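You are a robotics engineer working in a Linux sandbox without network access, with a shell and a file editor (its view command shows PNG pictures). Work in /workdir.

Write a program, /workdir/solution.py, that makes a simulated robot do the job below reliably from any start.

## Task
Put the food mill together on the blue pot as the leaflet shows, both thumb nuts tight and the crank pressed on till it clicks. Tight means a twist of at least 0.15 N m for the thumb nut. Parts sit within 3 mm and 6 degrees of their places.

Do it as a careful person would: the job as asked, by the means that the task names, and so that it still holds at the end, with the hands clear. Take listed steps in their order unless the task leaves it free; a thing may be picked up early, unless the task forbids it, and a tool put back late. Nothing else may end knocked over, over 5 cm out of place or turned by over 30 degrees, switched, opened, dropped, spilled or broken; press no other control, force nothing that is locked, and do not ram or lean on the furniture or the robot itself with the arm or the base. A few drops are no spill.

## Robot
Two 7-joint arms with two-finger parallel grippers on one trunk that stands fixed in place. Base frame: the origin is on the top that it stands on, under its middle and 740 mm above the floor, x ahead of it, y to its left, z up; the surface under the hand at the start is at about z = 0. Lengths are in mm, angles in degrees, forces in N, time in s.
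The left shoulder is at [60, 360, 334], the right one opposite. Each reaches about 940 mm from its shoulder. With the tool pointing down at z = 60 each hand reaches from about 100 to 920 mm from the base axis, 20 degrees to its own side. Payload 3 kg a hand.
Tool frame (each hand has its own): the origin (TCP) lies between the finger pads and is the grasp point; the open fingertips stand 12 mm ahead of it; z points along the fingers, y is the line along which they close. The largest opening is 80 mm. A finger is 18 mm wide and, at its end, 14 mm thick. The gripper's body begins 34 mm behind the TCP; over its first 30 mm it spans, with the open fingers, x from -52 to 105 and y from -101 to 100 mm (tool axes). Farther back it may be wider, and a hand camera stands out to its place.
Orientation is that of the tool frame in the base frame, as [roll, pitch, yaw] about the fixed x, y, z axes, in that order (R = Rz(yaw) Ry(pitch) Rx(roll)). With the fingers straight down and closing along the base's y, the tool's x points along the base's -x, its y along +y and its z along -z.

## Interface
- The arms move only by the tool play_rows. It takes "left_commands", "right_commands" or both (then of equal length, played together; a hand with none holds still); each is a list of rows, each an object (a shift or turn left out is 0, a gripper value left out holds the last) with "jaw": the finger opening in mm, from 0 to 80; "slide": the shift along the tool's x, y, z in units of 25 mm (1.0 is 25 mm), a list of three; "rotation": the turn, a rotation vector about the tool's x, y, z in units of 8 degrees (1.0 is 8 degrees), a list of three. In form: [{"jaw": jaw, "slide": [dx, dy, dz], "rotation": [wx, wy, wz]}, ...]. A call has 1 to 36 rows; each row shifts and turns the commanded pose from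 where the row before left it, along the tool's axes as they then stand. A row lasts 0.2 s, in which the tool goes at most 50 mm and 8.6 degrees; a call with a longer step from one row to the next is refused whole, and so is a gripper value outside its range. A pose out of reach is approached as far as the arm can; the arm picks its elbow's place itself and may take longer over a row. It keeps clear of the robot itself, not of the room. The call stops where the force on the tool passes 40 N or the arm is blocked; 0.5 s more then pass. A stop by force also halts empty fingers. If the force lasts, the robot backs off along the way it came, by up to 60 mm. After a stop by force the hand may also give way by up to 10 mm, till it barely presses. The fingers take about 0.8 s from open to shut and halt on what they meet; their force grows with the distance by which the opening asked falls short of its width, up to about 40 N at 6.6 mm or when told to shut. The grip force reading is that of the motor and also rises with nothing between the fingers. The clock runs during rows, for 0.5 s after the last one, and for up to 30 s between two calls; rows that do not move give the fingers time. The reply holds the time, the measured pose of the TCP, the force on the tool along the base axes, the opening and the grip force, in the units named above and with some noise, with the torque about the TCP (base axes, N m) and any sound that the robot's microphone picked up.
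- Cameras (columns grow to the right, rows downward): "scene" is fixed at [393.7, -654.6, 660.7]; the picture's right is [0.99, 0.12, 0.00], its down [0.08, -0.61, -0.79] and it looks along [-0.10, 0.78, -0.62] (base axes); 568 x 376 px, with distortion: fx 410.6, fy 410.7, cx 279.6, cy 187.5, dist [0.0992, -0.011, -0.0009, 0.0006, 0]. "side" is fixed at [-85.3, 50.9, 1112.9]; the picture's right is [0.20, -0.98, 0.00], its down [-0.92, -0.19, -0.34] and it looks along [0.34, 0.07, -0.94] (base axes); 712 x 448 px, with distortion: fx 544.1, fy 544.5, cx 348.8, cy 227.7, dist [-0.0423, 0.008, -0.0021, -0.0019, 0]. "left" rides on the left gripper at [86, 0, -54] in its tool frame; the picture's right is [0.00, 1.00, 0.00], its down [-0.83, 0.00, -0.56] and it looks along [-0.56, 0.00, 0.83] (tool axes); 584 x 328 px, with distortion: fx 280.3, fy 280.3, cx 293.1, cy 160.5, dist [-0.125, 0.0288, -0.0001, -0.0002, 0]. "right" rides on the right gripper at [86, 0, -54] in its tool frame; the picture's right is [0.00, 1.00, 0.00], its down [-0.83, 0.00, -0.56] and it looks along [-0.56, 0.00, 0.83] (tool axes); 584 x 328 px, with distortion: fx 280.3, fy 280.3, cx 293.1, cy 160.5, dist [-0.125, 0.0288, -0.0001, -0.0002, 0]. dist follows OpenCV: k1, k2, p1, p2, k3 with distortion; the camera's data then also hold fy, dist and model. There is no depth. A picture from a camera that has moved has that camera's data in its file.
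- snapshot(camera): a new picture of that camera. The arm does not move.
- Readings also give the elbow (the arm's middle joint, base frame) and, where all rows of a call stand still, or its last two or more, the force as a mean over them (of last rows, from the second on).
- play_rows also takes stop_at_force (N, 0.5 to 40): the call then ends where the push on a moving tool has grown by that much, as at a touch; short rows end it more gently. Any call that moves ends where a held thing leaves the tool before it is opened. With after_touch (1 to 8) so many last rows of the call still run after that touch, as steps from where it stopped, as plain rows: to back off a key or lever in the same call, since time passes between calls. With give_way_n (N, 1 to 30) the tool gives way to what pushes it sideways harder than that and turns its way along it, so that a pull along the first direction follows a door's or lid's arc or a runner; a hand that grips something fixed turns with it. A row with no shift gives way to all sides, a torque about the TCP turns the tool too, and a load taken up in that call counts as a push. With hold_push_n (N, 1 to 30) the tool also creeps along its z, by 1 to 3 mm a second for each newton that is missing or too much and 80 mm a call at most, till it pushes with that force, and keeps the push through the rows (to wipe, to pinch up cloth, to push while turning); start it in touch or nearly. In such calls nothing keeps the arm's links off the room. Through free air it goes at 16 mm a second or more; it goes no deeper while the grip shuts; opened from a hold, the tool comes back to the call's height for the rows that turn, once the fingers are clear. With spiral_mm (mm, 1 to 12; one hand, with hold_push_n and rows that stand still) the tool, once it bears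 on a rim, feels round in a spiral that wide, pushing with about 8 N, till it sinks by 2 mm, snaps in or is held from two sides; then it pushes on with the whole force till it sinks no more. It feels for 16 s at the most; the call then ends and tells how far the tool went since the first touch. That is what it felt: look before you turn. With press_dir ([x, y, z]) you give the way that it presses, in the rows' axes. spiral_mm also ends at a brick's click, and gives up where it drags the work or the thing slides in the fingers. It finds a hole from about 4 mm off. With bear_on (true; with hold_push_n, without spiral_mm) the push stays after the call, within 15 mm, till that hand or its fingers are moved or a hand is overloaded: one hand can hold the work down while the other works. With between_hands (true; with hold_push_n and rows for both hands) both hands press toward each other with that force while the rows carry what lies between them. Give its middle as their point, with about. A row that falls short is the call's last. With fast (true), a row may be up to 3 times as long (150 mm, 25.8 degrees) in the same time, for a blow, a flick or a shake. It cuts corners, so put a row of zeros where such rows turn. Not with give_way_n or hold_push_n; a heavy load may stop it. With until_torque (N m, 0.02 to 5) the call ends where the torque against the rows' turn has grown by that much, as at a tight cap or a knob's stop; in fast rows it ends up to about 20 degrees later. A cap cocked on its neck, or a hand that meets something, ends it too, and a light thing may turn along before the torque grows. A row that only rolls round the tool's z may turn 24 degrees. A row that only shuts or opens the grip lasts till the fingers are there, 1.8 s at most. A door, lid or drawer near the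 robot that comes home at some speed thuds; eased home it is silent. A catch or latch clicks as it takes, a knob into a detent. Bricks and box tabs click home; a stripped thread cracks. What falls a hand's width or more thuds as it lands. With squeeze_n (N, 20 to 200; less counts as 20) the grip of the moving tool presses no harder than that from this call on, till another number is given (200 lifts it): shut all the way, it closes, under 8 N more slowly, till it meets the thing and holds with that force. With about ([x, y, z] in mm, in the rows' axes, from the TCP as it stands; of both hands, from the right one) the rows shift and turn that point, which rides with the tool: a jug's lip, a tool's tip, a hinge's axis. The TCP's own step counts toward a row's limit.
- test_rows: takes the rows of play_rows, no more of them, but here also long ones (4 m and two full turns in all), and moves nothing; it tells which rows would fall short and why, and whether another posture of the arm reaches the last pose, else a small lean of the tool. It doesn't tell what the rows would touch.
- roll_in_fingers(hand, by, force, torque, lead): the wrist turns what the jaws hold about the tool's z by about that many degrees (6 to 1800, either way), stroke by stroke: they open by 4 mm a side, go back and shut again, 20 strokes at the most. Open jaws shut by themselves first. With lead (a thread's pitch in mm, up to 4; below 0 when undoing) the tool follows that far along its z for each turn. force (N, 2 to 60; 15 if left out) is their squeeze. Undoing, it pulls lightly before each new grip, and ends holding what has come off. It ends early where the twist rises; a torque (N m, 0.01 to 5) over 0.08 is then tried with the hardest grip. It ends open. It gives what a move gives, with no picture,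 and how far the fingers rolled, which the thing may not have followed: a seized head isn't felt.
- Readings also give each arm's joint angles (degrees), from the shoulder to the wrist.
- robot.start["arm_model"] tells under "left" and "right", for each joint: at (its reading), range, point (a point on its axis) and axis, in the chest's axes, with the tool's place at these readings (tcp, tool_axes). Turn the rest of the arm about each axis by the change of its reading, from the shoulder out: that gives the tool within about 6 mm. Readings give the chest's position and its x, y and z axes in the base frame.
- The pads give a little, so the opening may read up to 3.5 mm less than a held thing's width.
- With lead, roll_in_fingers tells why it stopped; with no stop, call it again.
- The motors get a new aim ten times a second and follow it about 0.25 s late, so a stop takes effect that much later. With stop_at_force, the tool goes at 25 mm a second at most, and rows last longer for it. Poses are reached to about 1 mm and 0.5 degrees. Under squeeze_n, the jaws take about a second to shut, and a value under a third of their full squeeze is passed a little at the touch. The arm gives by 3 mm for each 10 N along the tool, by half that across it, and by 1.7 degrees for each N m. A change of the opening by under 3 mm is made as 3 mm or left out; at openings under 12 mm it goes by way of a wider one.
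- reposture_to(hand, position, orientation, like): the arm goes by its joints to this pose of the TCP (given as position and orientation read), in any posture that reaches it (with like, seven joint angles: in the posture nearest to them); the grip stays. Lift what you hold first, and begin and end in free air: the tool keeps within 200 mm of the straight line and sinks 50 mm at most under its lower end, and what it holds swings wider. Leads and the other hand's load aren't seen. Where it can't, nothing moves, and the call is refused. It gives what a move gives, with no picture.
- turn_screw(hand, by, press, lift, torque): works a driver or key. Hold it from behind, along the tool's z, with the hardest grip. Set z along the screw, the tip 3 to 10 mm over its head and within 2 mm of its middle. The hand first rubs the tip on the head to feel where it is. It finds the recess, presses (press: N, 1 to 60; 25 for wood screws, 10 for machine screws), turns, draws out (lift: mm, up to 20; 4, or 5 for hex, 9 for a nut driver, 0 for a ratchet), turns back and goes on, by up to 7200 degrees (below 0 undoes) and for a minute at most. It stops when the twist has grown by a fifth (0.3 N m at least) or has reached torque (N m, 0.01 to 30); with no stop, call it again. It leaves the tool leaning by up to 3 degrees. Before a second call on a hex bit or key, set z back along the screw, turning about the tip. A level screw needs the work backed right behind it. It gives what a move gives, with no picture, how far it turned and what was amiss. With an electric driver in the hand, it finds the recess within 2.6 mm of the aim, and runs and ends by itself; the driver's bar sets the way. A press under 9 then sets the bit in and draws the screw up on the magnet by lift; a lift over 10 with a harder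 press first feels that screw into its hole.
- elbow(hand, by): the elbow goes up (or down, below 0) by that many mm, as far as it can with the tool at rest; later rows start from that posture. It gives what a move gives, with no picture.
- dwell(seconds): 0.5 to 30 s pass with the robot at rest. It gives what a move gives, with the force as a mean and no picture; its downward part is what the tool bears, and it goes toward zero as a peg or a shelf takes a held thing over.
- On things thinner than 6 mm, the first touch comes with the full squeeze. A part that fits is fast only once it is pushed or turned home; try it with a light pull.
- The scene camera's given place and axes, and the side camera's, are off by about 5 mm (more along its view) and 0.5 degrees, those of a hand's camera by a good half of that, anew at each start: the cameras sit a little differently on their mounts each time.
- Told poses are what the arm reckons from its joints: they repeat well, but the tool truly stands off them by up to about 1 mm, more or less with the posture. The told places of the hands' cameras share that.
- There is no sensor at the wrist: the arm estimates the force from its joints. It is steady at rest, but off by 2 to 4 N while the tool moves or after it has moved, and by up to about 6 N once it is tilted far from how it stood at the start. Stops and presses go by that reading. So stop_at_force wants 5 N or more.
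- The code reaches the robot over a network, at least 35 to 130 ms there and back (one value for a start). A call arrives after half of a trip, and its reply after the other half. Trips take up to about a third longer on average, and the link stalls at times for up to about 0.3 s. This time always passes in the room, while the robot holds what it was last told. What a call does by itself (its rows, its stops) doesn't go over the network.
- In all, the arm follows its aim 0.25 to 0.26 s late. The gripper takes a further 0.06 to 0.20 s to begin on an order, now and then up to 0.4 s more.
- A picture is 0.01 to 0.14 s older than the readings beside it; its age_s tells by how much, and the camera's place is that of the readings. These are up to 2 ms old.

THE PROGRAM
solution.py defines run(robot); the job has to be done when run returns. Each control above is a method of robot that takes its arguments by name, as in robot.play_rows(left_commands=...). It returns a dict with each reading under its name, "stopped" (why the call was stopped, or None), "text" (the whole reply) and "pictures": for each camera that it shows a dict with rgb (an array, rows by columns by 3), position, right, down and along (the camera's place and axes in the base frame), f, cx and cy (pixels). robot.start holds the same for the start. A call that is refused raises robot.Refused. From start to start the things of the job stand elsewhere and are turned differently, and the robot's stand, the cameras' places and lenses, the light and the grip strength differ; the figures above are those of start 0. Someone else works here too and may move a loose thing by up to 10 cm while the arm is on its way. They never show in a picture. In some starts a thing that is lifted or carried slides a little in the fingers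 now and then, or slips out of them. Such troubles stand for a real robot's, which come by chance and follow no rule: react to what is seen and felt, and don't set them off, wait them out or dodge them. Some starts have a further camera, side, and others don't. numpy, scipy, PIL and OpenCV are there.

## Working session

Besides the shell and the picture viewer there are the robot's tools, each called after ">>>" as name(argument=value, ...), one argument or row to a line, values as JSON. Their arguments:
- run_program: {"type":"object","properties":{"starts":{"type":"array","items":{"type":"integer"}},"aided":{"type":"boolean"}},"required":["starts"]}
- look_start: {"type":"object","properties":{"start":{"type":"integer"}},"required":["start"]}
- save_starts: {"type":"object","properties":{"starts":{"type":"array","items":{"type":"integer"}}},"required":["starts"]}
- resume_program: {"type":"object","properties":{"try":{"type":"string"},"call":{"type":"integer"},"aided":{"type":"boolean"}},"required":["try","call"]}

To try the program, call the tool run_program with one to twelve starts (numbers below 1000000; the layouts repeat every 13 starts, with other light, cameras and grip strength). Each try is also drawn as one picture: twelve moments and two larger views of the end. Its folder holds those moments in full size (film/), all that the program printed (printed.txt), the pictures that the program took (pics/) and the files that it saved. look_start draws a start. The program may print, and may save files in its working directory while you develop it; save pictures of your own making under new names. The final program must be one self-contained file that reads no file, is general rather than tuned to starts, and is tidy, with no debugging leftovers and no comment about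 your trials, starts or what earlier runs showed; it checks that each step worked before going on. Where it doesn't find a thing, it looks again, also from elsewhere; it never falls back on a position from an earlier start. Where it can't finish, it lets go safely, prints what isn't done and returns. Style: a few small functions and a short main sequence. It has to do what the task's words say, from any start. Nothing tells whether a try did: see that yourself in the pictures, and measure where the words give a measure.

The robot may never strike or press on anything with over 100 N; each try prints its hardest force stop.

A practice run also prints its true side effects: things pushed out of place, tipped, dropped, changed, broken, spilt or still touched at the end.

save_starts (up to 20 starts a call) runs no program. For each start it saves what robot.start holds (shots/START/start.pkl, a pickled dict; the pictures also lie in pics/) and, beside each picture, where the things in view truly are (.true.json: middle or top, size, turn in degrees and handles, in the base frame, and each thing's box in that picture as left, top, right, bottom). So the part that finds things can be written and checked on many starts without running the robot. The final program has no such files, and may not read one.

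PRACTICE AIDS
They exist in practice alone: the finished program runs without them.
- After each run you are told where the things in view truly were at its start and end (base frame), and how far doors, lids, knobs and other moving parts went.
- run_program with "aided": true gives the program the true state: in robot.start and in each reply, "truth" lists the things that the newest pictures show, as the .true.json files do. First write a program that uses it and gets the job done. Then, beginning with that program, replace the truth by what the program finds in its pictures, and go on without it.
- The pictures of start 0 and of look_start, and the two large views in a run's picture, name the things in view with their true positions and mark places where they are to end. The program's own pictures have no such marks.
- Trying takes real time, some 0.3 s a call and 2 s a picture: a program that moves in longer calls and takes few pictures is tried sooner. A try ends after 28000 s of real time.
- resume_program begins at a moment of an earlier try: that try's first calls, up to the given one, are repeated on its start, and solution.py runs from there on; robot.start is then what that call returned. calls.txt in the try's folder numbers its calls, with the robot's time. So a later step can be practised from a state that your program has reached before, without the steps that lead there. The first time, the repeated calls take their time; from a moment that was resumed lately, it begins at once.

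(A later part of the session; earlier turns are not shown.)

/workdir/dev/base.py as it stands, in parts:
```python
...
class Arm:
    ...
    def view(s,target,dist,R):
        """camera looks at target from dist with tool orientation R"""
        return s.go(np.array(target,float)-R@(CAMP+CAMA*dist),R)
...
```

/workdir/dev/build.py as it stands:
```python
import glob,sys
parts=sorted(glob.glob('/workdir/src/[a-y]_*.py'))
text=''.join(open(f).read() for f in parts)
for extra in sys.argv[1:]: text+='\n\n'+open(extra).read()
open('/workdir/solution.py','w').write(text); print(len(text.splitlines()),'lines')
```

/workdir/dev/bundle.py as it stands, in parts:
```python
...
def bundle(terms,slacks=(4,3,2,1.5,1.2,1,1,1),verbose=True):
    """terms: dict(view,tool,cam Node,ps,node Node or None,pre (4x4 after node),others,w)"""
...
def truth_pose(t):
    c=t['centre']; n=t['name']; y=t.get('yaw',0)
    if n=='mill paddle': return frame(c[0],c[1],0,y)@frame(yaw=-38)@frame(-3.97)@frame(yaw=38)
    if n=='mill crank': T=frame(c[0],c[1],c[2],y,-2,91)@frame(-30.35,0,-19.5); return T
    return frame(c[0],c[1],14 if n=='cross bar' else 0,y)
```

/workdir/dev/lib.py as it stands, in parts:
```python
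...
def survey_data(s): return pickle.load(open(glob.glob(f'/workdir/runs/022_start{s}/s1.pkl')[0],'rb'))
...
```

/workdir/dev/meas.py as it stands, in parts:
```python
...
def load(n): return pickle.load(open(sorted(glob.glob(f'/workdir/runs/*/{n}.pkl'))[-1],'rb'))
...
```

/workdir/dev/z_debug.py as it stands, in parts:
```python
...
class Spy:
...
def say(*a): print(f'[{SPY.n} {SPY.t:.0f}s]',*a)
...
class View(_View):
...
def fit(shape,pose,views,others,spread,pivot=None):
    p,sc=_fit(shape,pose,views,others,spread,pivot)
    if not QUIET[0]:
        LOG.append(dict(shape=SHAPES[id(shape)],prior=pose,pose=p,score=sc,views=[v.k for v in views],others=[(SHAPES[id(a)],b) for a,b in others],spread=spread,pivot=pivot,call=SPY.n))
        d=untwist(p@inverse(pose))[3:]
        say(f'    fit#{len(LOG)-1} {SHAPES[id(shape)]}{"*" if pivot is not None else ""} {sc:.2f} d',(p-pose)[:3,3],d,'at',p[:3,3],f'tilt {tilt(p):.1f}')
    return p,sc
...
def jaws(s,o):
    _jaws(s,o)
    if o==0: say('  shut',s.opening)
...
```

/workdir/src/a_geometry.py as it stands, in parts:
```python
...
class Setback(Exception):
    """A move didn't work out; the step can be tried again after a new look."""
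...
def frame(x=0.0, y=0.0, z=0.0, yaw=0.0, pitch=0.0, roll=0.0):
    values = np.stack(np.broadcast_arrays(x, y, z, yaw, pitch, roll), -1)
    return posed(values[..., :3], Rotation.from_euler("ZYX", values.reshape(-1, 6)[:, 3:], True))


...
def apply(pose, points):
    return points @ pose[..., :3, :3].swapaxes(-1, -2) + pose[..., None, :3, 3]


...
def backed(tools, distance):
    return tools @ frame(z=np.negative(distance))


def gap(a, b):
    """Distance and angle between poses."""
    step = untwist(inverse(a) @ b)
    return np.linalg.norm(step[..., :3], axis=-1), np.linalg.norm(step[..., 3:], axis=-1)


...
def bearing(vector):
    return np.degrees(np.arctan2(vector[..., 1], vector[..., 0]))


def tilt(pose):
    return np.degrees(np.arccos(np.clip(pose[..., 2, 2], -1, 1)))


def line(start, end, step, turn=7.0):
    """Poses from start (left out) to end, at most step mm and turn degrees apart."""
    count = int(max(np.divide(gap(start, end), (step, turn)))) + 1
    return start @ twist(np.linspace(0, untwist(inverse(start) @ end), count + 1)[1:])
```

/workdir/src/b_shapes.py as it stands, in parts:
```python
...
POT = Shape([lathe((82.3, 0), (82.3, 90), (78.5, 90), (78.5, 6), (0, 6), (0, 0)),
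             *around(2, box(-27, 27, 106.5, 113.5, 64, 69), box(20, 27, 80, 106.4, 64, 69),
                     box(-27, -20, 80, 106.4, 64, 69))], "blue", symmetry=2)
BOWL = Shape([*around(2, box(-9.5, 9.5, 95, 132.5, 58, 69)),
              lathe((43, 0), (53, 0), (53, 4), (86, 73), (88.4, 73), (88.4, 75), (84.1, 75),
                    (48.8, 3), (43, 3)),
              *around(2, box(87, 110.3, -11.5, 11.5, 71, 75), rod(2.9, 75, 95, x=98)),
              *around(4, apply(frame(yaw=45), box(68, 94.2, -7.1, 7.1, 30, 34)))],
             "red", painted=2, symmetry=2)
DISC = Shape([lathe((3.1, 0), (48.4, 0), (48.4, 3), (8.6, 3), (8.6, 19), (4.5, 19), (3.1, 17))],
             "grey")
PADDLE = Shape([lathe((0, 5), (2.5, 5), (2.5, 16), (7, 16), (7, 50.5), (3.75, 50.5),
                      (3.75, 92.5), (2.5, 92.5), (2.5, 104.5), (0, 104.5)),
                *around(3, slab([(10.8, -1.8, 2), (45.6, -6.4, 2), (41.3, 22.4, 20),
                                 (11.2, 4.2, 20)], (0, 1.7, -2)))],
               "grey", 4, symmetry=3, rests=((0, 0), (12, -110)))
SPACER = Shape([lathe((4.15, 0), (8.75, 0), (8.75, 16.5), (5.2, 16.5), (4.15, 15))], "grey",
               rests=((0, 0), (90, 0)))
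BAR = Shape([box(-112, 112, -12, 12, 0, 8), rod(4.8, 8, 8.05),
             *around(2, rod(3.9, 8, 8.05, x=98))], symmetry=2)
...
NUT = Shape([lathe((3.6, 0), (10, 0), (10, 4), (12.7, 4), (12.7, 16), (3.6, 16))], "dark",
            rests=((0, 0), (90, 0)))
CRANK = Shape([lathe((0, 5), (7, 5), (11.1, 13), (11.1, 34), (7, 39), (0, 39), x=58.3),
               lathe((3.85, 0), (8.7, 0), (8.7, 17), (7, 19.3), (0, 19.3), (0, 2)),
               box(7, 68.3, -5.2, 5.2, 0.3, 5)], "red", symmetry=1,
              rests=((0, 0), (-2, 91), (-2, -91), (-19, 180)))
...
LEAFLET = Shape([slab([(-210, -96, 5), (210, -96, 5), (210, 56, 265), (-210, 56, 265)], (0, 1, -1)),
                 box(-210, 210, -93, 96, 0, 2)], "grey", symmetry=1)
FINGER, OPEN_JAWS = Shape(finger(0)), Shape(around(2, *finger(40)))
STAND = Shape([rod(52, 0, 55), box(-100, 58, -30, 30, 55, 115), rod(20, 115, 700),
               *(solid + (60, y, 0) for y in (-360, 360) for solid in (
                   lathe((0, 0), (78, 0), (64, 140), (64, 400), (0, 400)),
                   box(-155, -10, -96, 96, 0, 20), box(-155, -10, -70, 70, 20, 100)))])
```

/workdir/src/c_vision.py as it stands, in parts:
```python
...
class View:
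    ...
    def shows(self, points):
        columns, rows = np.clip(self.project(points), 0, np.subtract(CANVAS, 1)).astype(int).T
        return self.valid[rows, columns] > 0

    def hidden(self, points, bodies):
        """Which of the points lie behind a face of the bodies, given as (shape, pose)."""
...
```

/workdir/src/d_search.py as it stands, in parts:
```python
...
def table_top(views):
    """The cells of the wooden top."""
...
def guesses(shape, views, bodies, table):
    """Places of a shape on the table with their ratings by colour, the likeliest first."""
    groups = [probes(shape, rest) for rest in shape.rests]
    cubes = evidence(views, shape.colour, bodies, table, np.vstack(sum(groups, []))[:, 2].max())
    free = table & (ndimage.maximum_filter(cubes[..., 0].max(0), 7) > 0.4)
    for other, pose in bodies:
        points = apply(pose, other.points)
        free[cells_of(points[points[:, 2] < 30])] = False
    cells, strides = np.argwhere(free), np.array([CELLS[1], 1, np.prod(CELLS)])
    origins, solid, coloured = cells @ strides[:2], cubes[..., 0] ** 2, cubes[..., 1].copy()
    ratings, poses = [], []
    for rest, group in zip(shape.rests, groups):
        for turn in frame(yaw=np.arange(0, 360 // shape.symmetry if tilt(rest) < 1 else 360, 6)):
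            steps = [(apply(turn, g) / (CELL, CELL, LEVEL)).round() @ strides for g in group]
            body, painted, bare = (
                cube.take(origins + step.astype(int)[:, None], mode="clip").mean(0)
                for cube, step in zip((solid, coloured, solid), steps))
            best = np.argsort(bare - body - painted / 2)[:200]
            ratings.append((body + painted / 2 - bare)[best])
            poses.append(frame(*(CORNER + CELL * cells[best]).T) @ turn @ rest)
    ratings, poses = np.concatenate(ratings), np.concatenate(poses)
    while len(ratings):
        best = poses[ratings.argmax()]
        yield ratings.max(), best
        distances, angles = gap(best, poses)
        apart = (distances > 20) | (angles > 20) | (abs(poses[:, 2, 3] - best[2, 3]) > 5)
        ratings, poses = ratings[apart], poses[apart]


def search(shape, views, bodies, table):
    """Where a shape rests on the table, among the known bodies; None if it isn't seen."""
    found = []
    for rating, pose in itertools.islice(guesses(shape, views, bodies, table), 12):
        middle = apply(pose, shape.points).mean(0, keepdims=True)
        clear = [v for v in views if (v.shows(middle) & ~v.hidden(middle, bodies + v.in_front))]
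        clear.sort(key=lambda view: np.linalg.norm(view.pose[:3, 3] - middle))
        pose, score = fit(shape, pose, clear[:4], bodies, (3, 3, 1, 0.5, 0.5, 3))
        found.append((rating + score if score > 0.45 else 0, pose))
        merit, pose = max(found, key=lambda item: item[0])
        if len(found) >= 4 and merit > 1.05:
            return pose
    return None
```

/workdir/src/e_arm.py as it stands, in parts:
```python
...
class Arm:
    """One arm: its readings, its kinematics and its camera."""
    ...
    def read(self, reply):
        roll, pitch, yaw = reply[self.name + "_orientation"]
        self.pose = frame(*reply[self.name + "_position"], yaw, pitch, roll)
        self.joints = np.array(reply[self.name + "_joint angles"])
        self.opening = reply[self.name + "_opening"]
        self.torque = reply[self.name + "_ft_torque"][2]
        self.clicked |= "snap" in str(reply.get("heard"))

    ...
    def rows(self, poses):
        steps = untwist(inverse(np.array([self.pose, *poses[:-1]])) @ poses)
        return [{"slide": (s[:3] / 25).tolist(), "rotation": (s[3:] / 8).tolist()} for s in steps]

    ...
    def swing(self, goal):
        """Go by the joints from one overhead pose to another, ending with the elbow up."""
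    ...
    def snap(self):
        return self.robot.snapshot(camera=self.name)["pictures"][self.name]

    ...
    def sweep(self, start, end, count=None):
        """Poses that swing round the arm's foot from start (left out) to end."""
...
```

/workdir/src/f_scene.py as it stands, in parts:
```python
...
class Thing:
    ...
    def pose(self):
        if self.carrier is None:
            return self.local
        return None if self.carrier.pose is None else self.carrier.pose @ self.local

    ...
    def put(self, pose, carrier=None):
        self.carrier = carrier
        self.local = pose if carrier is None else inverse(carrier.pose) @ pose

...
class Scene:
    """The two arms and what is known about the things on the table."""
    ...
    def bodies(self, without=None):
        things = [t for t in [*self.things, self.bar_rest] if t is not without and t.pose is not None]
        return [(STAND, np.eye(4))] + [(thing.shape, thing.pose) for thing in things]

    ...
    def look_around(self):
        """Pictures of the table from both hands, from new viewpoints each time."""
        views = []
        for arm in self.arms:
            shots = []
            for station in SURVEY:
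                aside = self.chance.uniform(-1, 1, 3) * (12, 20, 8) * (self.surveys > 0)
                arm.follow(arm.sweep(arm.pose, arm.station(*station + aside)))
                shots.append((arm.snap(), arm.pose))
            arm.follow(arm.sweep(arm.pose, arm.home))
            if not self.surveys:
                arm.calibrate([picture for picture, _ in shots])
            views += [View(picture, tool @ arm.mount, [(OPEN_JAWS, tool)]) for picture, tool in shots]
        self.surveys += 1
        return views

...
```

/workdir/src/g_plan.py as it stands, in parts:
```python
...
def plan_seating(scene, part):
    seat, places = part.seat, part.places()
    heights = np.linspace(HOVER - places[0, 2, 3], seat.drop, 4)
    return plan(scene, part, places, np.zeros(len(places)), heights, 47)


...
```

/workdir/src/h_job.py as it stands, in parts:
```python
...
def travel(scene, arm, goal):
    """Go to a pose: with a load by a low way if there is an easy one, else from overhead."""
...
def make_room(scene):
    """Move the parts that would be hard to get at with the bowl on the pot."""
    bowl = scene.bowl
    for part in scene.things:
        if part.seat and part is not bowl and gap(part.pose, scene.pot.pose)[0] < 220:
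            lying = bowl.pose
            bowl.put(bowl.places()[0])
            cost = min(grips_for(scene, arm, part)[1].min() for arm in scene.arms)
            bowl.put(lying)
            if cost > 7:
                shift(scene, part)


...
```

>>> resume_program(
  try="023_start1",
  call=92,
  aided=true,
)

```text
start 1: the program ran to its end; ended at 186 s after 8 calls; force stops 0; side effects: mill bowl is still touched; picture: runs/026_start1/film.png
truly, at the start (base frame, mm): enamel pot middle [405.0, 168.0, 45.0], turned -77.0 degrees; mill bowl middle [305.0, 513.0, 48.0], turned 21.0 degrees; sieve disc middle [158.0, -7.0, 10.0], turned -74.0 degrees; mill paddle middle [244.0, -284.0, 52.0], turned 62.0 degrees; spacer sleeve middle [299.0, -46.0, 8.0], turned -23.0 degrees; cross bar middle [416.0, -89.0, 18.0], turned -79.0 degrees; thumb nut middle [202.0, 157.0, 8.0], turned -1.0 degrees; thumb nut middle [494.0, -4.0, 8.0], turned 20.0 degrees; mill crank middle [304.0, -183.0, 10.0], turned 0.0 degrees; leaflet middle [689.0, 239.0, 133.0], turned -83.0 degrees; bar rest middle [416.0, -89.0, 7.0], turned -79.0 degrees
truly, at the end (base frame, mm): enamel pot middle [405.0, 168.0, 45.0], turned -77.0 degrees; mill bowl middle [309.0, 501.0, 90.0], turned 21.0 degrees; mill paddle middle [244.0, -284.0, 52.0], turned 62.0 degrees; spacer sleeve middle [299.0, -46.0, 8.0], turned -23.0 degrees; cross bar middle [416.0, -89.0, 18.0], turned -79.0 degrees; thumb nut middle [202.0, 157.0, 8.0], turned -1.0 degrees; thumb nut middle [494.0, -4.0, 8.0], turned 20.0 degrees; mill crank middle [304.0, -183.0, 10.0], turned 0.0 degrees; leaflet middle [689.0, 239.0, 133.0], turned -83.0 degrees
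[2 183s] [346.3 402.  108.8] 22.1 40.6 [0.1, -0.3, -4.4] [-0.31, -0.14, -0.01] [([309.0, 501.0, 90.0], 0, [42.0, 138.0])]
None
[4 184s] [346.6 401.8 109.1] 22.1 41.3 [0.1, -0.1, -4.2] [-0.24, -0.02, 0.09] [([309.0, 501.0, 90.0], 0, [42.0, 138.0])]
[6 185s] [346.5 401.8 109.2] 22.1 40.9 [0.2, -0.2, -4.3] [-0.23, -0.01, 0.08] [([309.0, 501.0, 90.0], 0, [42.0, 138.0])]
[8 186s] [346.6 401.8 109.2] 22.1 40.9 [0.1, -0.2, -4.4] [-0.23, -0.01, 0.08] [([309.0, 501.0, 90.0], 0, [42.0, 138.0])]
```

```bash
cd /workdir && cat > dev/x1.py <<'EOF'
def run(robot):
    global SPY
    SPY=Spy(robot); sc=Scene(SPY); arm=sc.arms[1]
    def show(r):
        t=[x for x in SPY.truth if x['name']=='mill bowl']
        say(arm.pose[:3,3],arm.opening,r['right_grip_force'],r['right_contact_force'],r['right_ft_torque'],[(x['centre'],x['tilt'],x['foot_top_z']) for x in t])
    print(robot.start['stopped']); arm.snap(); show(robot.start)
    for i in range(3):
        r=SPY.dwell(seconds=0.5); arm.read(r); arm.snap(); show(r)
EOF
python dev/build.py dev/z_debug.py dev/x1.py
```

```text
1335 lines
```

>>> resume_program(
  try="023_start1",
  call=93,
  aided=true,
)

```text
start 1: the program ran to its end; ended at 186 s after 7 calls; force stops 0; side effects: mill bowl is still touched; picture: runs/027_start1/film.png
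truly, at the start (base frame, mm): enamel pot middle [405.0, 168.0, 45.0], turned -77.0 degrees; mill bowl middle [305.0, 513.0, 48.0], turned 21.0 degrees; sieve disc middle [158.0, -7.0, 10.0], turned -74.0 degrees; mill paddle middle [244.0, -284.0, 52.0], turned 62.0 degrees; spacer sleeve middle [299.0, -46.0, 8.0], turned -23.0 degrees; cross bar middle [416.0, -89.0, 18.0], turned -79.0 degrees; thumb nut middle [202.0, 157.0, 8.0], turned -1.0 degrees; thumb nut middle [494.0, -4.0, 8.0], turned 20.0 degrees; mill crank middle [304.0, -183.0, 10.0], turned 0.0 degrees; leaflet middle [689.0, 239.0, 133.0], turned -83.0 degrees; bar rest middle [416.0, -89.0, 7.0], turned -79.0 degrees
truly, at the end (base frame, mm): enamel pot middle [405.0, 168.0, 45.0], turned -77.0 degrees; mill bowl middle [309.0, 501.0, 90.0], turned 21.0 degrees; mill paddle middle [244.0, -284.0, 52.0], turned 62.0 degrees; spacer sleeve middle [299.0, -46.0, 8.0], turned -23.0 degrees; cross bar middle [416.0, -89.0, 18.0], turned -79.0 degrees; thumb nut middle [202.0, 157.0, 8.0], turned -1.0 degrees; thumb nut middle [494.0, -4.0, 8.0], turned 20.0 degrees; mill crank middle [304.0, -183.0, 10.0], turned 0.0 degrees; leaflet middle [689.0, 239.0, 133.0], turned -83.0 degrees
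None
[1 0s] [346.1 402.  108.6] 22.1 41.2 [0.1, -0.3, -4.4] [-0.31, -0.14, -0.01] [([309.0, 501.0, 90.0], 0, [42.0, 138.0])]
[3 184s] [346.4 401.8 108.9] 22.1 40.6 [0.1, -0.1, -4.2] [-0.24, -0.02, 0.09] [([309.0, 501.0, 90.0], 0, [42.0, 138.0])]
[5 185s] [346.3 401.8 109. ] 22.1 41.1 [0.2, -0.2, -4.3] [-0.23, -0.01, 0.08] [([309.0, 501.0, 90.0], 0, [42.0, 138.0])]
[7 186s] [346.4 401.8 109. ] 22.1 41.0 [0.0, -0.2, -4.2] [-0.23, -0.03, 0.08] [([309.0, 501.0, 90.0], 0, [42.0, 138.0])]
```

```bash
cd /workdir && cat >> dev/z_debug.py <<'EOF'
_follow=Arm.follow
def follow(s,poses):
    j0=s.joints; p0=s.pose
    try: _follow(s,poses)
    except Setback as e:
        if 'fell short' in str(e):
            say('  SHORT from',p0[:3,3],j0,'to',poses[-1][:3,3],'n',len(poses),'at',s.pose[:3,3],s.joints,gap(s.pose,poses[-1]))
            print(SPY.last['text'][-400:]); print(SPY.test_rows(**{s.name+'_commands':s.rows(line(s.pose,poses[-1],20)[:36])})['text'])
        raise
Arm.follow=follow
EOF
cat > dev/x1.py <<'EOF'
def run(robot):
    global SPY
    SPY=Spy(robot); sc=Scene(SPY); arm=sc.arms[1]
    sc.leaflet.put(frame(688,238,0,-83)); sc.pot.put(frame(405,168,0,102)); sc.bowl.put(frame(344.8,416.5,0,174)); sc.surveys=5
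    _,arm,grip,turn=plan_seating(sc,sc.bowl)
    arm.jaws(46)
    travel(sc,arm,backed(sc.bowl.pose@grip,90)); say(arm.pose[:3,3],arm.joints)
EOF
python dev/build.py dev/z_debug.py dev/x1.py
```

```text
1343 lines
```

>>> resume_program(
  try="023_start1",
  call=81,
  aided=true,
)

```text
start 1: the program ran to its end; ended at 144 s after 4 calls; force stops 0; side effects: none; picture: runs/028_start1/film.png
truly, at the start (base frame, mm): enamel pot middle [405.0, 168.0, 45.0], turned -77.0 degrees; mill bowl middle [305.0, 513.0, 48.0], turned 21.0 degrees; sieve disc middle [158.0, -7.0, 10.0], turned -74.0 degrees; mill paddle middle [244.0, -284.0, 52.0], turned 62.0 degrees; spacer sleeve middle [299.0, -46.0, 8.0], turned -23.0 degrees; cross bar middle [416.0, -89.0, 18.0], turned -79.0 degrees; thumb nut middle [202.0, 157.0, 8.0], turned -1.0 degrees; thumb nut middle [494.0, -4.0, 8.0], turned 20.0 degrees; mill crank middle [304.0, -183.0, 10.0], turned 0.0 degrees; leaflet middle [689.0, 239.0, 133.0], turned -83.0 degrees; bar rest middle [416.0, -89.0, 7.0], turned -79.0 degrees
truly, at the end (base frame, mm): enamel pot middle [405.0, 168.0, 45.0], turned -77.0 degrees; mill bowl middle [305.0, 513.0, 48.0], turned 21.0 degrees; sieve disc middle [158.0, -7.0, 10.0], turned -74.0 degrees; mill paddle middle [244.0, -284.0, 52.0], turned 62.0 degrees; spacer sleeve middle [299.0, -46.0, 8.0], turned -23.0 degrees; cross bar middle [416.0, -89.0, 18.0], turned -79.0 degrees; thumb nut middle [202.0, 157.0, 8.0], turned -1.0 degrees; thumb nut middle [494.0, -4.0, 8.0], turned 20.0 degrees; mill crank middle [304.0, -183.0, 10.0], turned 0.0 degrees; leaflet middle [689.0, 239.0, 133.0], turned -83.0 degrees; bar rest middle [416.0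, -89.0, 7.0], turned -79.0 degrees
[0 0s] plan bowl seat 4.3 right (r725 z66 s16 l0) -> (r561 z126 s-53 l0)
[4 144s] [334.5 311.1 157.5] [ 60.3  42.7   9.7  81.9  -7.8  56.2 -11.9]
```

```bash
cd /workdir && cat runs/028_start1/printed.txt | cut -c1-400
```

```text
[0 0s] plan bowl seat 4.3 right (r725 z66 s16 l0) -> (r561 z126 s-53 l0)
[4 144s] [334.5 311.1 157.5] [ 60.3  42.7   9.7  81.9  -7.8  56.2 -11.9]
```

```bash
cd /workdir && cat dev/fake.py; grep -n -A1 "plan bowl" runs/023_start1/printed.txt | cut -c1-200; awk 'NR>=324 && NR<=336' runs/023_start1/calls.txt; grep -n -B1 -A5 reposture runs/023_start1/calls.txt | sed -n '60,130p' | cut -d' ' -f2,4 | tr '\n' ';'
```

```text
exec(open('/workdir/dev/bundle.py').read())
import json
NAMES={'leaflet':'leaflet','pot':'enamel pot','bowl':'mill bowl','sieve disc':'sieve disc','paddle':'mill paddle','spacer':'spacer sleeve','cross bar':'cross bar','thumb nut':'thumb nut','crank':'mill crank'}
class Fake:
    Refused=KeyError
    def __init__(s,start): s.start=start
def fake_scene(n):
    """kinematic stand-in with perfect sight"""
    d=survey_data(100+(n-9)%13) if (n-9)%13<12 else None
    if d is None:
        st=pickle.load(open(f'shots/{n}/start.pkl','rb')); th={}
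        for f in glob.glob(f'/workdir/shots/{n}/pics/*.true.json'):
            for t in json.load(open(f))['things']: th[(t['name'],tuple(t['centre']))]=t
        truth=list(th.values())
    else: st,truth=d['start'],d['truth']
    sc=Scene(Fake(st)); left=list(truth)
    for t in sc.things:
        k=next(x for x in left if x['name']==NAMES[t.name]); left.remove(k); t.put(truth_pose(k))
    sc.bar_rest.put(raised(sc.bar.pose,-14)); sc.surveys=1
    L=sc.leaflet.pose
    try: sc.table=pickle.load(open('v/tables.pkl','rb'))[n]
    except Exception: sc.table=np.zeros(CELLS,bool); sc.table[55:260,90:410]=True
    return sc
def _follow(self,poses,**k):
    for p in poses:
        for q in line(self.pose,p,40,9):
            self.joints=self.solve(self.solve(self.joints[None],q[None]),q[None])[0]
        self.pose=p
    if not np.isfinite(self.posture(self.joints[None],self.pose[None])[0][0]): print('    !! short',self.name,self.pose[:3,3],self.joints)
Arm.follow=_follow
def _swing(s,goal):
    if s.load and VERB: print('    (overhead carry)',s.load.name)
    T,j=s.overhead(goal[None])
    for i in range(3): j=s.solve(j,T)
    s.joints=j[0]; s.pose=T[0]
Arm.swing=_swing
def why(arm,starts,joints,stages,opening,obs):
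    for tools in arm.sweep(starts,stages[0],8): joints=arm.solve(joints,tools)
    out=[[] for _ in joints]
    for tools in stages:
        joints=arm.solve(arm.solve(joints,tools),tools); c,links=arm.posture(joints,tools); B=arm.hand_balls(opening)
        rl=(obs.query(links)[0]-56).min(1); C=apply(tools,B[:,:3]); rh=obs.query(C)[0]-B[:,3]; rt=(C[...,2]-B[:,3]).min(1)
        for k in range(len(joints)): out[k].append((c[k],rl[k],rh[k].min(),rt[k],rh[k].argmin()))
    return [f'{desc(arm,stages[-1][k])} strain {max(x[0] for x in o):.1f} links {min(x[1] for x in o):.0f} hand {min(x[2] for x in o):.0f} at {B[min(o,key=lambda x:x[2])[4]].round()} table {min(x[3] for x in o):.0f} j {joints[k].round()}' for k,o in enumerate(out)],np.array([min(min(x[1],x[2],x[3]) for x in o) for o in out])
Arm.feel=lambda s,g,step=2,force=6:(s.follow([g]),False)[1]
def _jaws(s,o):
    if o>0: s.load=None
    s.opening=min(o,80) if o>0 else getattr(s,'expect',0)
Arm.jaws=_jaws; Arm.look=lambda s:None
Scene.track=lambda *a,**k:None; Scene.track_load=lambda *a:None
_grasp=grasp
def grasp(arm,part,grip): arm.expect=part.width; _grasp(arm,part,grip)
def check_seat(scene,arm,part,turn): part.put(aim(part,turn,0),part.seat.base)
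def desc(arm,T): p=arm.polar(T); return f'(r{p[1]:.0f} z{p[2]:.0f} s{p[3]:.0f} l{p[4]:.0f})'
_plan=plan
def plan(scene,part,goals,*a):
    t=time.time(); p=_plan(scene,part,goals,*a)
    if VERB and (p is None or p.cost>6 or len(goals)>20): print('   ',part.name,'seat' if len(goals)<20 else 'shift',f'{time.time()-t:.1f}s',None if p is None else f'{p.cost:.1f} {p.arm.name} {desc(p.arm,part.pose@p.grip)} -> {desc(p.arm,goals[p.goal]@p.grip)}')
    return p
VERB=True
def play_job(sc):
    for arm in sc.arms:
        for leg in arm.climb(): arm.follow(leg)
    park(sc)
    try: make_room(sc)
    except Setback as e: print('    SETBACK',e)
    for part in (sc.bowl,sc.disc,sc.paddle,sc.spacer,sc.bar,*sc.nuts,sc.crank):
        try:
            park(sc)
            if part is sc.crank:
                f=plan(sc,sc.bowl,sc.bowl.pose[None],np.zeros(1),(45,0),35); approach(sc,f.arm,sc.bowl,f.grip); park(sc)
            mount(sc,part)
            if part in sc.nuts:
                park(sc); arm,st=plan_stroke(sc,part.places()[0][:3,3]+(0,0,9),40,28); len(st)<28 and print('    stroke',arm.name,len(st)*8,desc(arm,st[0])); arm.jaws(40); travel(sc,arm,raised(st[0],50))
        except Setback as e:
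            print('    SETBACK',e); part.put(part.places()[0],part.seat.base)
            for arm in sc.arms:
                arm.load=None
                for leg in arm.climb(): arm.follow(leg)
if __name__=='__main__':
    for n in map(int,sys.argv[1:]): print('layout',n); play_job(fake_scene(n))
25:[81 132s] plan bowl seat 6.4 right (r823 z65 s41 l-15) -> (r559 z127 s-52 l-15)
26-[86 172s]     fit#2 BOWL 0.64 d [0.6 1.6 1. ] [ 0.3 -0.  -0.3] at [305.6 513.4   0.2] tilt 0.2
--
63:[202 389s] plan bowl seat 6.2 right (r820 z67 s42 l-15) -> (r560 z127 s-52 l-15)
64-[207 430s]     fit#5 BOWL 0.63 d [0.1 0.8 0.1] [ 0.1  0.3 -0.4] at [306.8 508.4   0.9] tilt 0.1
--
102:[324 643s] plan bowl seat 3.8 right (r725 z67 s16 l0) -> (r560 z127 s-52 l0)
103-Setback: the right arm fell short
--
124:[403 807s] plan bowl seat 4.6 right (r725 z67 s16 l0) -> (r560 z127 s-52 l0)
125-Setback: the right arm fell short
--
156:[516 1048s] plan bowl seat 5.1 right (r725 z66 s15 l-7) -> (r560 z127 s-52 l-7)
157-Setback: the right arm fell short
--
188:[629 1290s] plan bowl seat 3.7 right (r725 z67 s16 l0) -> (r710 z127 s142 l0)
189-Setback: the right arm fell short
324 643.4 s play_rows
325 674.8 s play_rows
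326 677.5 s reposture_to
327 680.2 s reposture_to
328 682.0 s play_rows
329 683.0 s play_rows
330 684.2 s play_rows
331 685.6 s play_rows
332 688.3 s reposture_to
333 690.8 s reposture_to
334 691.8 s play_rows
335 693.0 s play_rows
336 695.2 s play_rows
693.0 play_rows;695.2 play_rows;695.4 snapshot;697.4 play_rows;--;838.8 play_rows;841.4 reposture_to;844.0 reposture_to;845.7 play_rows;846.7 play_rows;847.9 play_rows;850.3 play_rows;852.8 reposture_to;855.4 reposture_to;856.4 play_rows;857.6 play_rows;859.8 play_rows;859.9 snapshot;862.2 play_rows;--;1079.5 play_rows;1082.4 reposture_to;1084.9 reposture_to;1086.7 play_rows;1088.5 play_rows;1089.7 play_rows;1091.3 play_rows;1094.6 reposture_to;1097.3 reposture_to;1098.3 play_rows;1099.5 play_rows;1101.6 play_rows;1101.7 snapshot;1103.7 play_rows;--;1321.2 play_rows;1323.8 reposture_to;1326.4 reposture_to;1328.2 play_rows;1329.2 play_rows;1330.4 play_rows;1332.1 play_rows;1334.7 reposture_to;1337.4 reposture_to;1338.4 play_rows;1339.8 play_rows;1342.1 play_rows;1342.2 snapshot;1343.8 play_rows;--;1452.4 play_rows;1455.3 reposture_to;1458.0 reposture_to;1459.0 play_rows;1460.0 play_rows;1462.4 play_rows;1462.5 snapshot;1465.1 play_rows;--;1565.5 play_rows;1568.4 reposture_to;1571.6 reposture_to;
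```

```bash
cd /workdir && tail -6 runs/028_start1/calls.txt; sed -n 82,87p runs/023_start1/calls.txt; ls runs/023_start1/film; ls runs/023_start1/pics | tail -3; ls runs/023_start1/pics | wc -l
```

```text
80 129.1 s snapshot
81 131.6 s play_rows
82 134.7 s play_rows
83 137.4 s reposture_to
84 139.9 s reposture_to
85 144.0 s play_rows
82 163.1 s play_rows
83 165.8 s reposture_to
84 168.3 s reposture_to
85 172.0 s play_rows
86 172.1 s snapshot
87 174.1 s play_rows
00_0s.png
01_35s.png
02_95s.png
03_163s.png
04_230s.png
05_366s.png
06_468s.png
07_675s.png
08_941s.png
09_1199s.png
10_1416s.png
11_1572s.png
818_right.png
820_right.json
820_right.png
640
```

View /workdir/runs/023_start1/film.png

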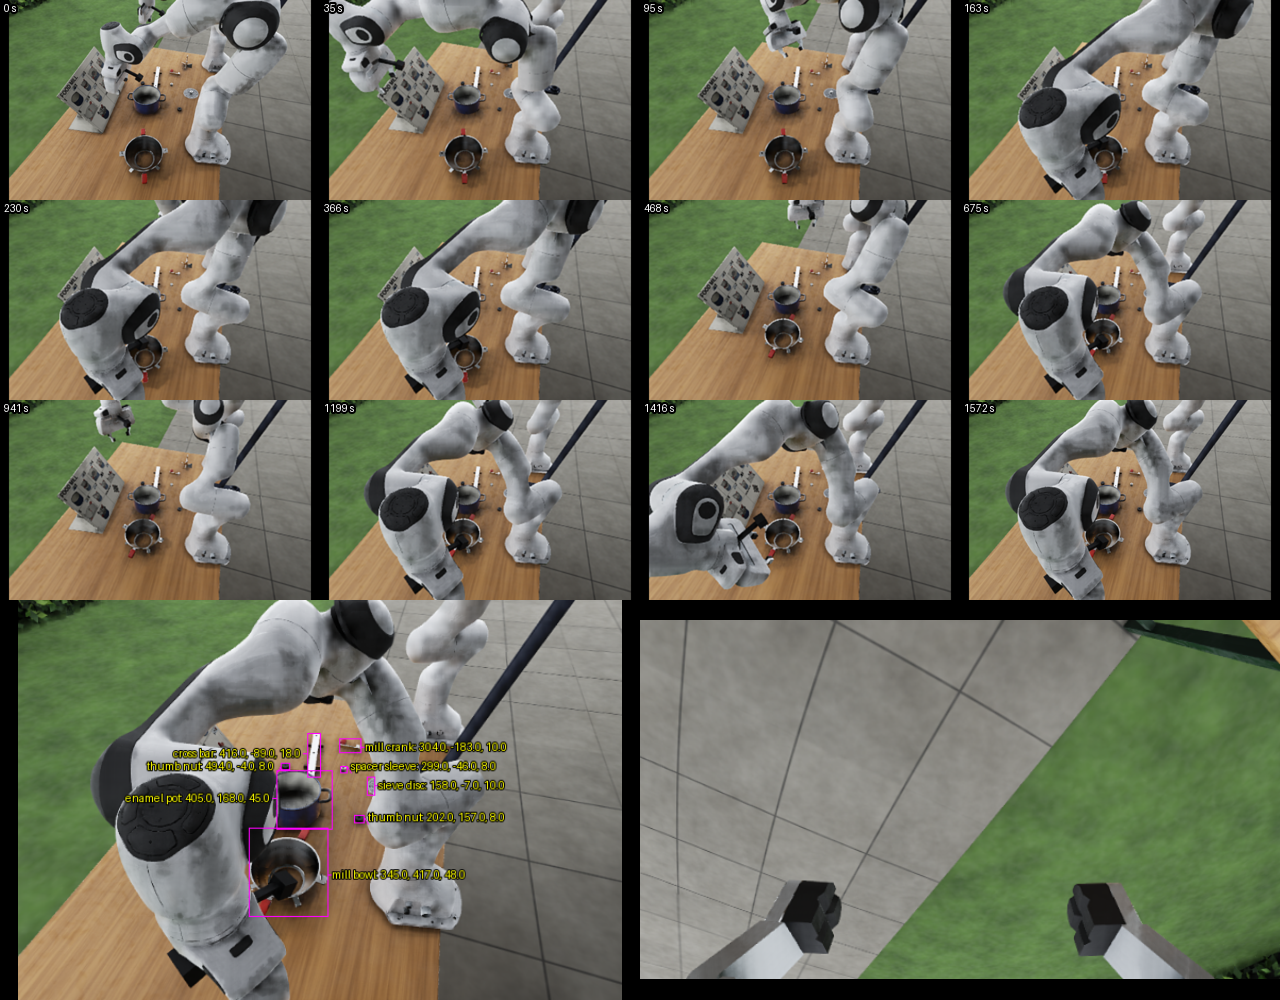

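```bash
cd /workdir && export OMP_NUM_THREADS=1 OPENBLAS_NUM_THREADS=1 && python - <<'EOF'
import re
def sub(f,a,b):
    t=open(f).read(); assert a in t,(f,a); open(f,'w').write(t.replace(a,b))
sub('src/f_scene.py',"            arm.follow(arm.sweep(arm.pose, arm.home))\n","            arm.follow(arm.sweep(arm.pose, arm.home))\n            arm.swing(arm.home)\n")
sub('src/d_search.py',"""        apart = (distances > 20) | (angles > 20) | (abs(poses[:, 2, 3] - best[2, 3]) > 5)
        ratings, poses = ratings[apart], poses[apart]
""","""        near = (distances < 20) & (np.linalg.norm((poses - best)[:, 2, :3], axis=1) < 0.1)
        ratings, poses = (ratings - 0.08 * near)[~near | (angles > 20)], poses[~near | (angles > 20)]
""")
sub('src/h_job.py',"        if part.seat and part is not bowl and gap(part.pose, scene.pot.pose)[0] < 220:","        if part.seat and part is not bowl and gap(part.pose, scene.pot.pose)[0] < 220:")
EOF
(python dev/t8.py 100 101 102 103 104 105 > /tmp/a.txt &  python dev/t8.py 106 107 108 109 110 111 > /tmp/b.txt; wait); cat /tmp/a.txt /tmp/b.txt | sed 's/ ([0-9]*s)//g'
```

```text
100 leaflet 0.5/0 | pot 1.1/-0 | bowl 0.6/0 | disc 1.6/-0 | bar 1.1/-1 | crank 0.4/-1 | paddle 2.3/-1 | nut 0.4/0 | nut 1.3/0 | sleeve 0.6/0 23
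101 leaflet 1.1/0 | pot 0.7/1 | bowl 1.3/-0 | disc 1.8/-0 | bar 1.0/-0 | crank 2.0/1 | paddle 1.1/3 | nut 0.6/-0 | nut 0.6/-0 | sleeve 0.4/0 23
102 leaflet 1.0/-0 | pot 1.2/0 | bowl 1.0/0 | disc 1.6/-0 | bar 1.0/-0 | crank 1.2/1 | paddle 0.6/2 | nut 1.0/-0 | nut 0.7/0 | sleeve 0.8/-0 23
103 leaflet 0.6/-0 | pot 1.4/0 | bowl 0.5/-0 | disc 1.2/0 | bar 0.7/0 | crank 0.5/-0 | paddle 1.0/-2 | nut 0.9/-0 | nut 0.9/-0 | sleeve 1.2/0 23
104 leaflet 1.4/-0 | pot 0.2/1 | bowl 0.7/0 | disc 0.7/-0 | bar 1.0/-0 | crank 1.2/-1 | paddle 1.9/-0 | nut 0.9/-0 | nut 0.3/-0 | sleeve 0.9/-0 23
105 leaflet 2.2/-0 | pot 1.4/-0 | bowl 1.5/-0 | disc 1.1/-0 | bar 3.4/-0 | crank 1.3/-0 | paddle 1.7/-1 | nut 1.0/0 | nut 1.1/-0 | sleeve 1.6/0 22
106 leaflet 2.6/1 | pot 0.8/0 | bowl 1.1/0 | disc 1.3/-0 | bar 1.3/0 | crank 0.9/-0 | paddle 1.9/-0 | nut 0.4/0 | nut 0.9/-0 | sleeve 1.6/0 23
107 leaflet 73.2/-0 | pot 1.6/0 | bowl 1.1/1 | disc 2.4/-0 | bar 3.7/-0 | crank 1.7/-1 | mill paddle NONE | nut 1.7/0 | nut 1.5/0 | sleeve 0.6/0 25
108 leaflet 2.1/-0 | pot 1.1/1 | bowl 2.9/0 | disc 2.9/-0 | bar 1.7/1 | crank 2.1/1 | paddle 3.0/-1 | nut 1.8/-0 | nut 1.9/0 | sleeve 2.5/0 23
109 leaflet 1.6/-0 | pot 1.6/0 | bowl 2.3/0 | disc 1.6/-0 | bar 1.5/-0 | crank 0.7/-0 | paddle 1.5/-0 | nut 14.3/-0 | nut 1.4/-0 | sleeve 1.2/0 24
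110 leaflet 1.1/0 | pot 1.2/-0 | bowl 0.9/-0 | disc 0.4/0 | bar 1.1/-0 | crank 1.3/-0 | paddle 1.9/1 | nut 1.4/-0 | nut 0.8/-0 | sleeve 0.2/-0 24
111 leaflet 1.2/-0 | pot 1.4/1 | bowl 0.8/0 | disc 1.0/0 | bar 0.4/-0 | crank 0.6/-1 | paddle 1.6/-1 | nut 1.0/0 | nut 0.4/0 | sleeve 0.8/0 23
```

```bash
cd /workdir && export OMP_NUM_THREADS=1 OPENBLAS_NUM_THREADS=1 && cat > dev/t13.py <<'EOF'
exec(open('/workdir/dev/bundle.py').read())
cams=pickle.load(open('v/cams.pkl','rb'))
ORDER=[('leaflet',LEAFLET),('enamel pot',POT),('mill bowl',BOWL),('sieve disc',DISC),('cross bar',BAR),('mill crank',CRANK),('mill paddle',PADDLE),('thumb nut',NUT),('thumb nut',NUT),('spacer sleeve',SPACER)]
s=int(sys.argv[1]); want=sys.argv[2]
d=survey_data(s); views=[]
for arm in ('left','right'):
    es=[e for e in d['log'] if e['arm']==arm and e['tag']=='survey']
    views+=[View(e['pic'],e['tool']@cams[s,arm],[(OPEN_JAWS,e['tool'])]) for e in es]
table=table_top(views); bodies=[(STAND,np.eye(4))]; left=list(d['truth'])
for name,sh in ORDER:
    if want in name: break
    t=next(t for t in left if t['name']==name); left.remove(t); bodies.append((sh,truth_pose(t)))
Ts=[truth_pose(t) for t in left if t['name']==name]
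for rating,pose in itertools.islice(guesses(sh,views,bodies,table),12):
    middle = apply(pose, sh.points).mean(0, keepdims=True)
    clear = [v for v in views if (v.shows(middle) & ~v.hidden(middle, bodies + v.in_front))]
    clear.sort(key=lambda view: np.linalg.norm(view.pose[:3, 3] - middle))
    p, score = fit(sh, pose, clear[:4], bodies, (3, 3, 1, 0.5, 0.5, 3))
    print(f'{rating:.2f} {score:.2f}',pose[:3,3],round(bearing(pose[:3,0])),round(tilt(pose)),'err',min(gap(T,p)[0] for T in Ts).round(1),len(clear))
EOF
(python dev/t13.py 107 leaflet; python dev/t13.py 107 paddle) > /tmp/a.txt & python dev/t13.py 109 nut > /tmp/b.txt; wait; cat /tmp/a.txt /tmp/b.txt
```

```text
1.10 0.46 [ 668. -260.    0.] -6 0 err 1.3 4
1.02 0.42 [ 688. -264.    0.] -6 0 err 3.3 4
1.01 0.40 [ 648. -260.    0.] -6 0 err 22.9 4
1.00 0.59 [ 612. -256.    0.] 174 0 err 73.2 7
0.99 0.80 [ 668. -260.    0.] 174 0 err 1.2 4
0.93 0.57 [ 632. -248.    0.] 180 0 err 34.4 5
0.92 0.64 [ 648. -260.    0.] 174 0 err 24.1 4
0.92 0.38 [ 588. -256.    0.] -6 0 err 83.4 8
0.92 0.39 [ 716. -268.    0.] -6 0 err 39.3 4
0.91 0.34 [ 560. -252.    0.] -6 0 err 114.0 7
0.89 0.54 [ 788. -272.    0.] 174 0 err 107.5 3
0.88 0.33 [ 540. -248.    0.] -6 0 err 133.3 7
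0.74 0.56 [ 80. 172.   0.] 114 0 err 0.5 6
0.69 0.05 [ 900.   -244.     37.32] 60 110 err 919.4 1
0.66 0.55 [ 80. 172.   0.] 0 0 err 0.9 6
0.65 0.11 [ 892.   -212.     37.32] 168 110 err 899.0 1
0.61 0.27 [ 88.   188.    37.32] 156 110 err 41.6 5
0.59 0.25 [ 92.   156.    37.32] 30 110 err 41.5 6
0.59 0.04 [ 912.   -228.     37.32] 84 110 err 923.6 1
0.58 0.06 [ 880.   -232.     37.32] -102 110 err 902.9 1
0.57 0.04 [ 908. -216.    0.] 0 0 err 919.5 1
0.55 0.09 [ 908. -236.    0.] 108 0 err 922.7 1
0.54 0.04 [ 880.   -256.     37.32] 0 110 err 918.7 1
0.54 0.07 [ 896.   -212.     37.32] 144 110 err 909.2 1
1.07 0.38 [552.  224.   12.7] -168 90 err 15.7 7
1.06 0.39 [600.  116.   12.7] -24 90 err 17.6 8
1.00 0.49 [620.  116.   12.7] -168 90 err 14.3 8
0.99 0.35 [532.  228.   12.7] -24 90 err 17.0 7
0.98 0.38 [552.  220.   12.7] 156 90 err 16.1 7
0.98 0.46 [600.  112.   12.7] 12 90 err 18.3 8
0.94 0.76 [544. 224.   0.] 0 0 err 1.4 7
0.93 0.73 [608. 116.   0.] 0 0 err 1.7 8
0.91 0.40 [532.  220.   12.7] 12 90 err 17.7 7
0.90 0.42 [620.  112.   12.7] 156 90 err 15.5 8
0.82 0.49 [600.  108.   12.7] 42 90 err 18.2 8
0.80 0.42 [552.  228.   12.7] -138 90 err 14.8 7
```

```bash
cd /workdir && export OMP_NUM_THREADS=1 OPENBLAS_NUM_THREADS=1 && cat > dev/ed.py <<'EOF'
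def sub(f,a,b):
    f='/workdir/src/'+f if '/' not in f else f
    t=open(f).read(); assert t.count(a)==1,(f,t.count(a),a); open(f,'w').write(t.replace(a,b))
EOF
python - <<'EOF'
exec(open('dev/ed.py').read())
sub('d_search.py',"ratings.append((body + painted / 2 - bare)[best])","ratings.append((body + painted / 2 - bare)[best] - 0.1 * (tilt(rest) > 1))")
sub('d_search.py',"""        found.append((rating + score if score > 0.45 else 0, pose))
        merit, pose = max(found, key=lambda item: item[0])
        if len(found) >= 4 and merit > 1.05:
            return pose
    return None
""","""        found.append((score + rating / 2, score, pose))
        if len(found) >= 4 and max(item[1] for item in found) > 0.7:
            break
    merit, score, pose = max(found, key=lambda item: item[0], default=(0, 0, None))
    return pose if merit > 0.75 and score > 0.45 else None
""")
EOF
(python dev/t8.py 100 101 102 103 104 105 > /tmp/a.txt &  python dev/t8.py 106 107 108 109 110 111 > /tmp/b.txt; wait); cat /tmp/a.txt /tmp/b.txt | sed 's/ ([0-9]*s)//g'
```

```text
100 leaflet 0.5/0 | pot 1.1/-0 | bowl 0.6/0 | disc 1.6/-0 | bar 1.1/-1 | crank 0.4/-1 | paddle 2.3/-1 | nut 0.4/0 | nut 1.3/0 | sleeve 0.6/0 28
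101 leaflet 1.1/0 | pot 0.7/1 | bowl 1.3/-0 | disc 1.8/-0 | bar 1.0/-0 | crank 2.0/1 | paddle 1.1/3 | nut 0.6/-0 | nut 0.6/-0 | sleeve 0.4/0 33
102 leaflet 1.0/-0 | pot 1.2/0 | bowl 1.0/0 | disc 1.6/-0 | bar 1.0/-0 | crank 1.2/1 | paddle 0.6/2 | nut 1.0/-0 | nut 0.7/0 | sleeve 0.8/-0 35
103 leaflet 0.6/-0 | pot 1.4/0 | bowl 0.5/-0 | disc 1.2/0 | bar 0.7/0 | crank 0.5/-0 | paddle 1.0/-2 | nut 0.9/-0 | nut 0.9/-0 | sleeve 1.2/0 40
104 leaflet 1.4/-0 | pot 0.2/1 | bowl 0.7/0 | disc 0.7/-0 | bar 1.0/-0 | crank 1.2/-1 | paddle 1.9/-0 | nut 0.9/-0 | nut 0.3/-0 | sleeve 0.9/-0 26
105 leaflet 2.2/-0 | pot 1.4/-0 | bowl 1.5/-0 | disc 1.1/-0 | bar 2.1/-0 | crank 1.3/-0 | paddle 1.7/-1 | nut 1.0/0 | nut 1.1/-0 | sleeve 1.6/0 34
106 leaflet 2.6/1 | pot 0.8/0 | bowl 1.1/0 | disc 1.3/-0 | bar 1.3/0 | crank 0.9/-0 | paddle 1.9/-0 | nut 0.9/-0 | nut 0.4/0 | sleeve 1.6/0 32
107 leaflet 1.2/-0 | pot 1.6/0 | bowl 1.1/1 | disc 2.4/-0 | bar 3.7/-0 | crank 1.7/-1 | paddle 0.5/1 | nut 1.7/0 | nut 1.5/0 | sleeve 0.6/0 37
108 leaflet 2.0/-0 | pot 1.1/1 | bowl 2.9/0 | disc 2.9/-0 | bar 1.7/1 | crank 2.1/1 | paddle 3.0/-1 | nut 1.8/-0 | nut 1.9/0 | sleeve 2.5/0 39
109 leaflet 1.6/-0 | pot 1.6/0 | bowl 2.3/0 | disc 1.6/-0 | bar 1.5/-0 | crank 0.7/-0 | paddle 1.5/-0 | nut 1.4/-0 | nut 1.7/0 | sleeve 1.2/0 33
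110 leaflet 1.1/0 | pot 1.2/-0 | bowl 0.9/-0 | disc 0.4/0 | bar 1.1/-0 | crank 1.3/-0 | paddle 1.9/1 | nut 1.4/-0 | nut 0.8/-0 | sleeve 0.2/-0 32
111 leaflet 1.2/-0 | pot 1.4/1 | bowl 0.8/0 | disc 1.0/0 | bar 0.4/-0 | crank 0.6/-1 | paddle 1.6/-1 | nut 0.4/0 | nut 1.0/0 | sleeve 0.8/0 37
```

```bash
cd /workdir && python - <<'EOF'
exec(open('dev/ed.py').read())
sub('h_job.py',"""    bowl = scene.bowl
    for part in scene.things:
        if part.seat and part is not bowl and gap(part.pose, scene.pot.pose)[0] < 220:""","""    bowl = scene.bowl
    if any(thing.pose is None for thing in scene.things):
        raise Setback("not all things can be seen")
    for part in scene.things:
        if part.seat and part is not bowl and gap(part.pose, scene.pot.pose)[0] < 220:""")
EOF
cat >> dev/z_debug.py <<'EOF'
_recover=recover; RECOVERS=[0]; MAXREC=4
class Quit(Exception): pass
def recover(scene):
    RECOVERS[0]+=1
    if RECOVERS[0]>MAXREC: raise Quit()
    _recover(scene)
_run2=run
def run(robot):
    try: _run2(robot)
    except Quit: print('QUIT (debug limit)')
EOF
python dev/build.py dev/z_debug.py
```

```text
1347 lines
```

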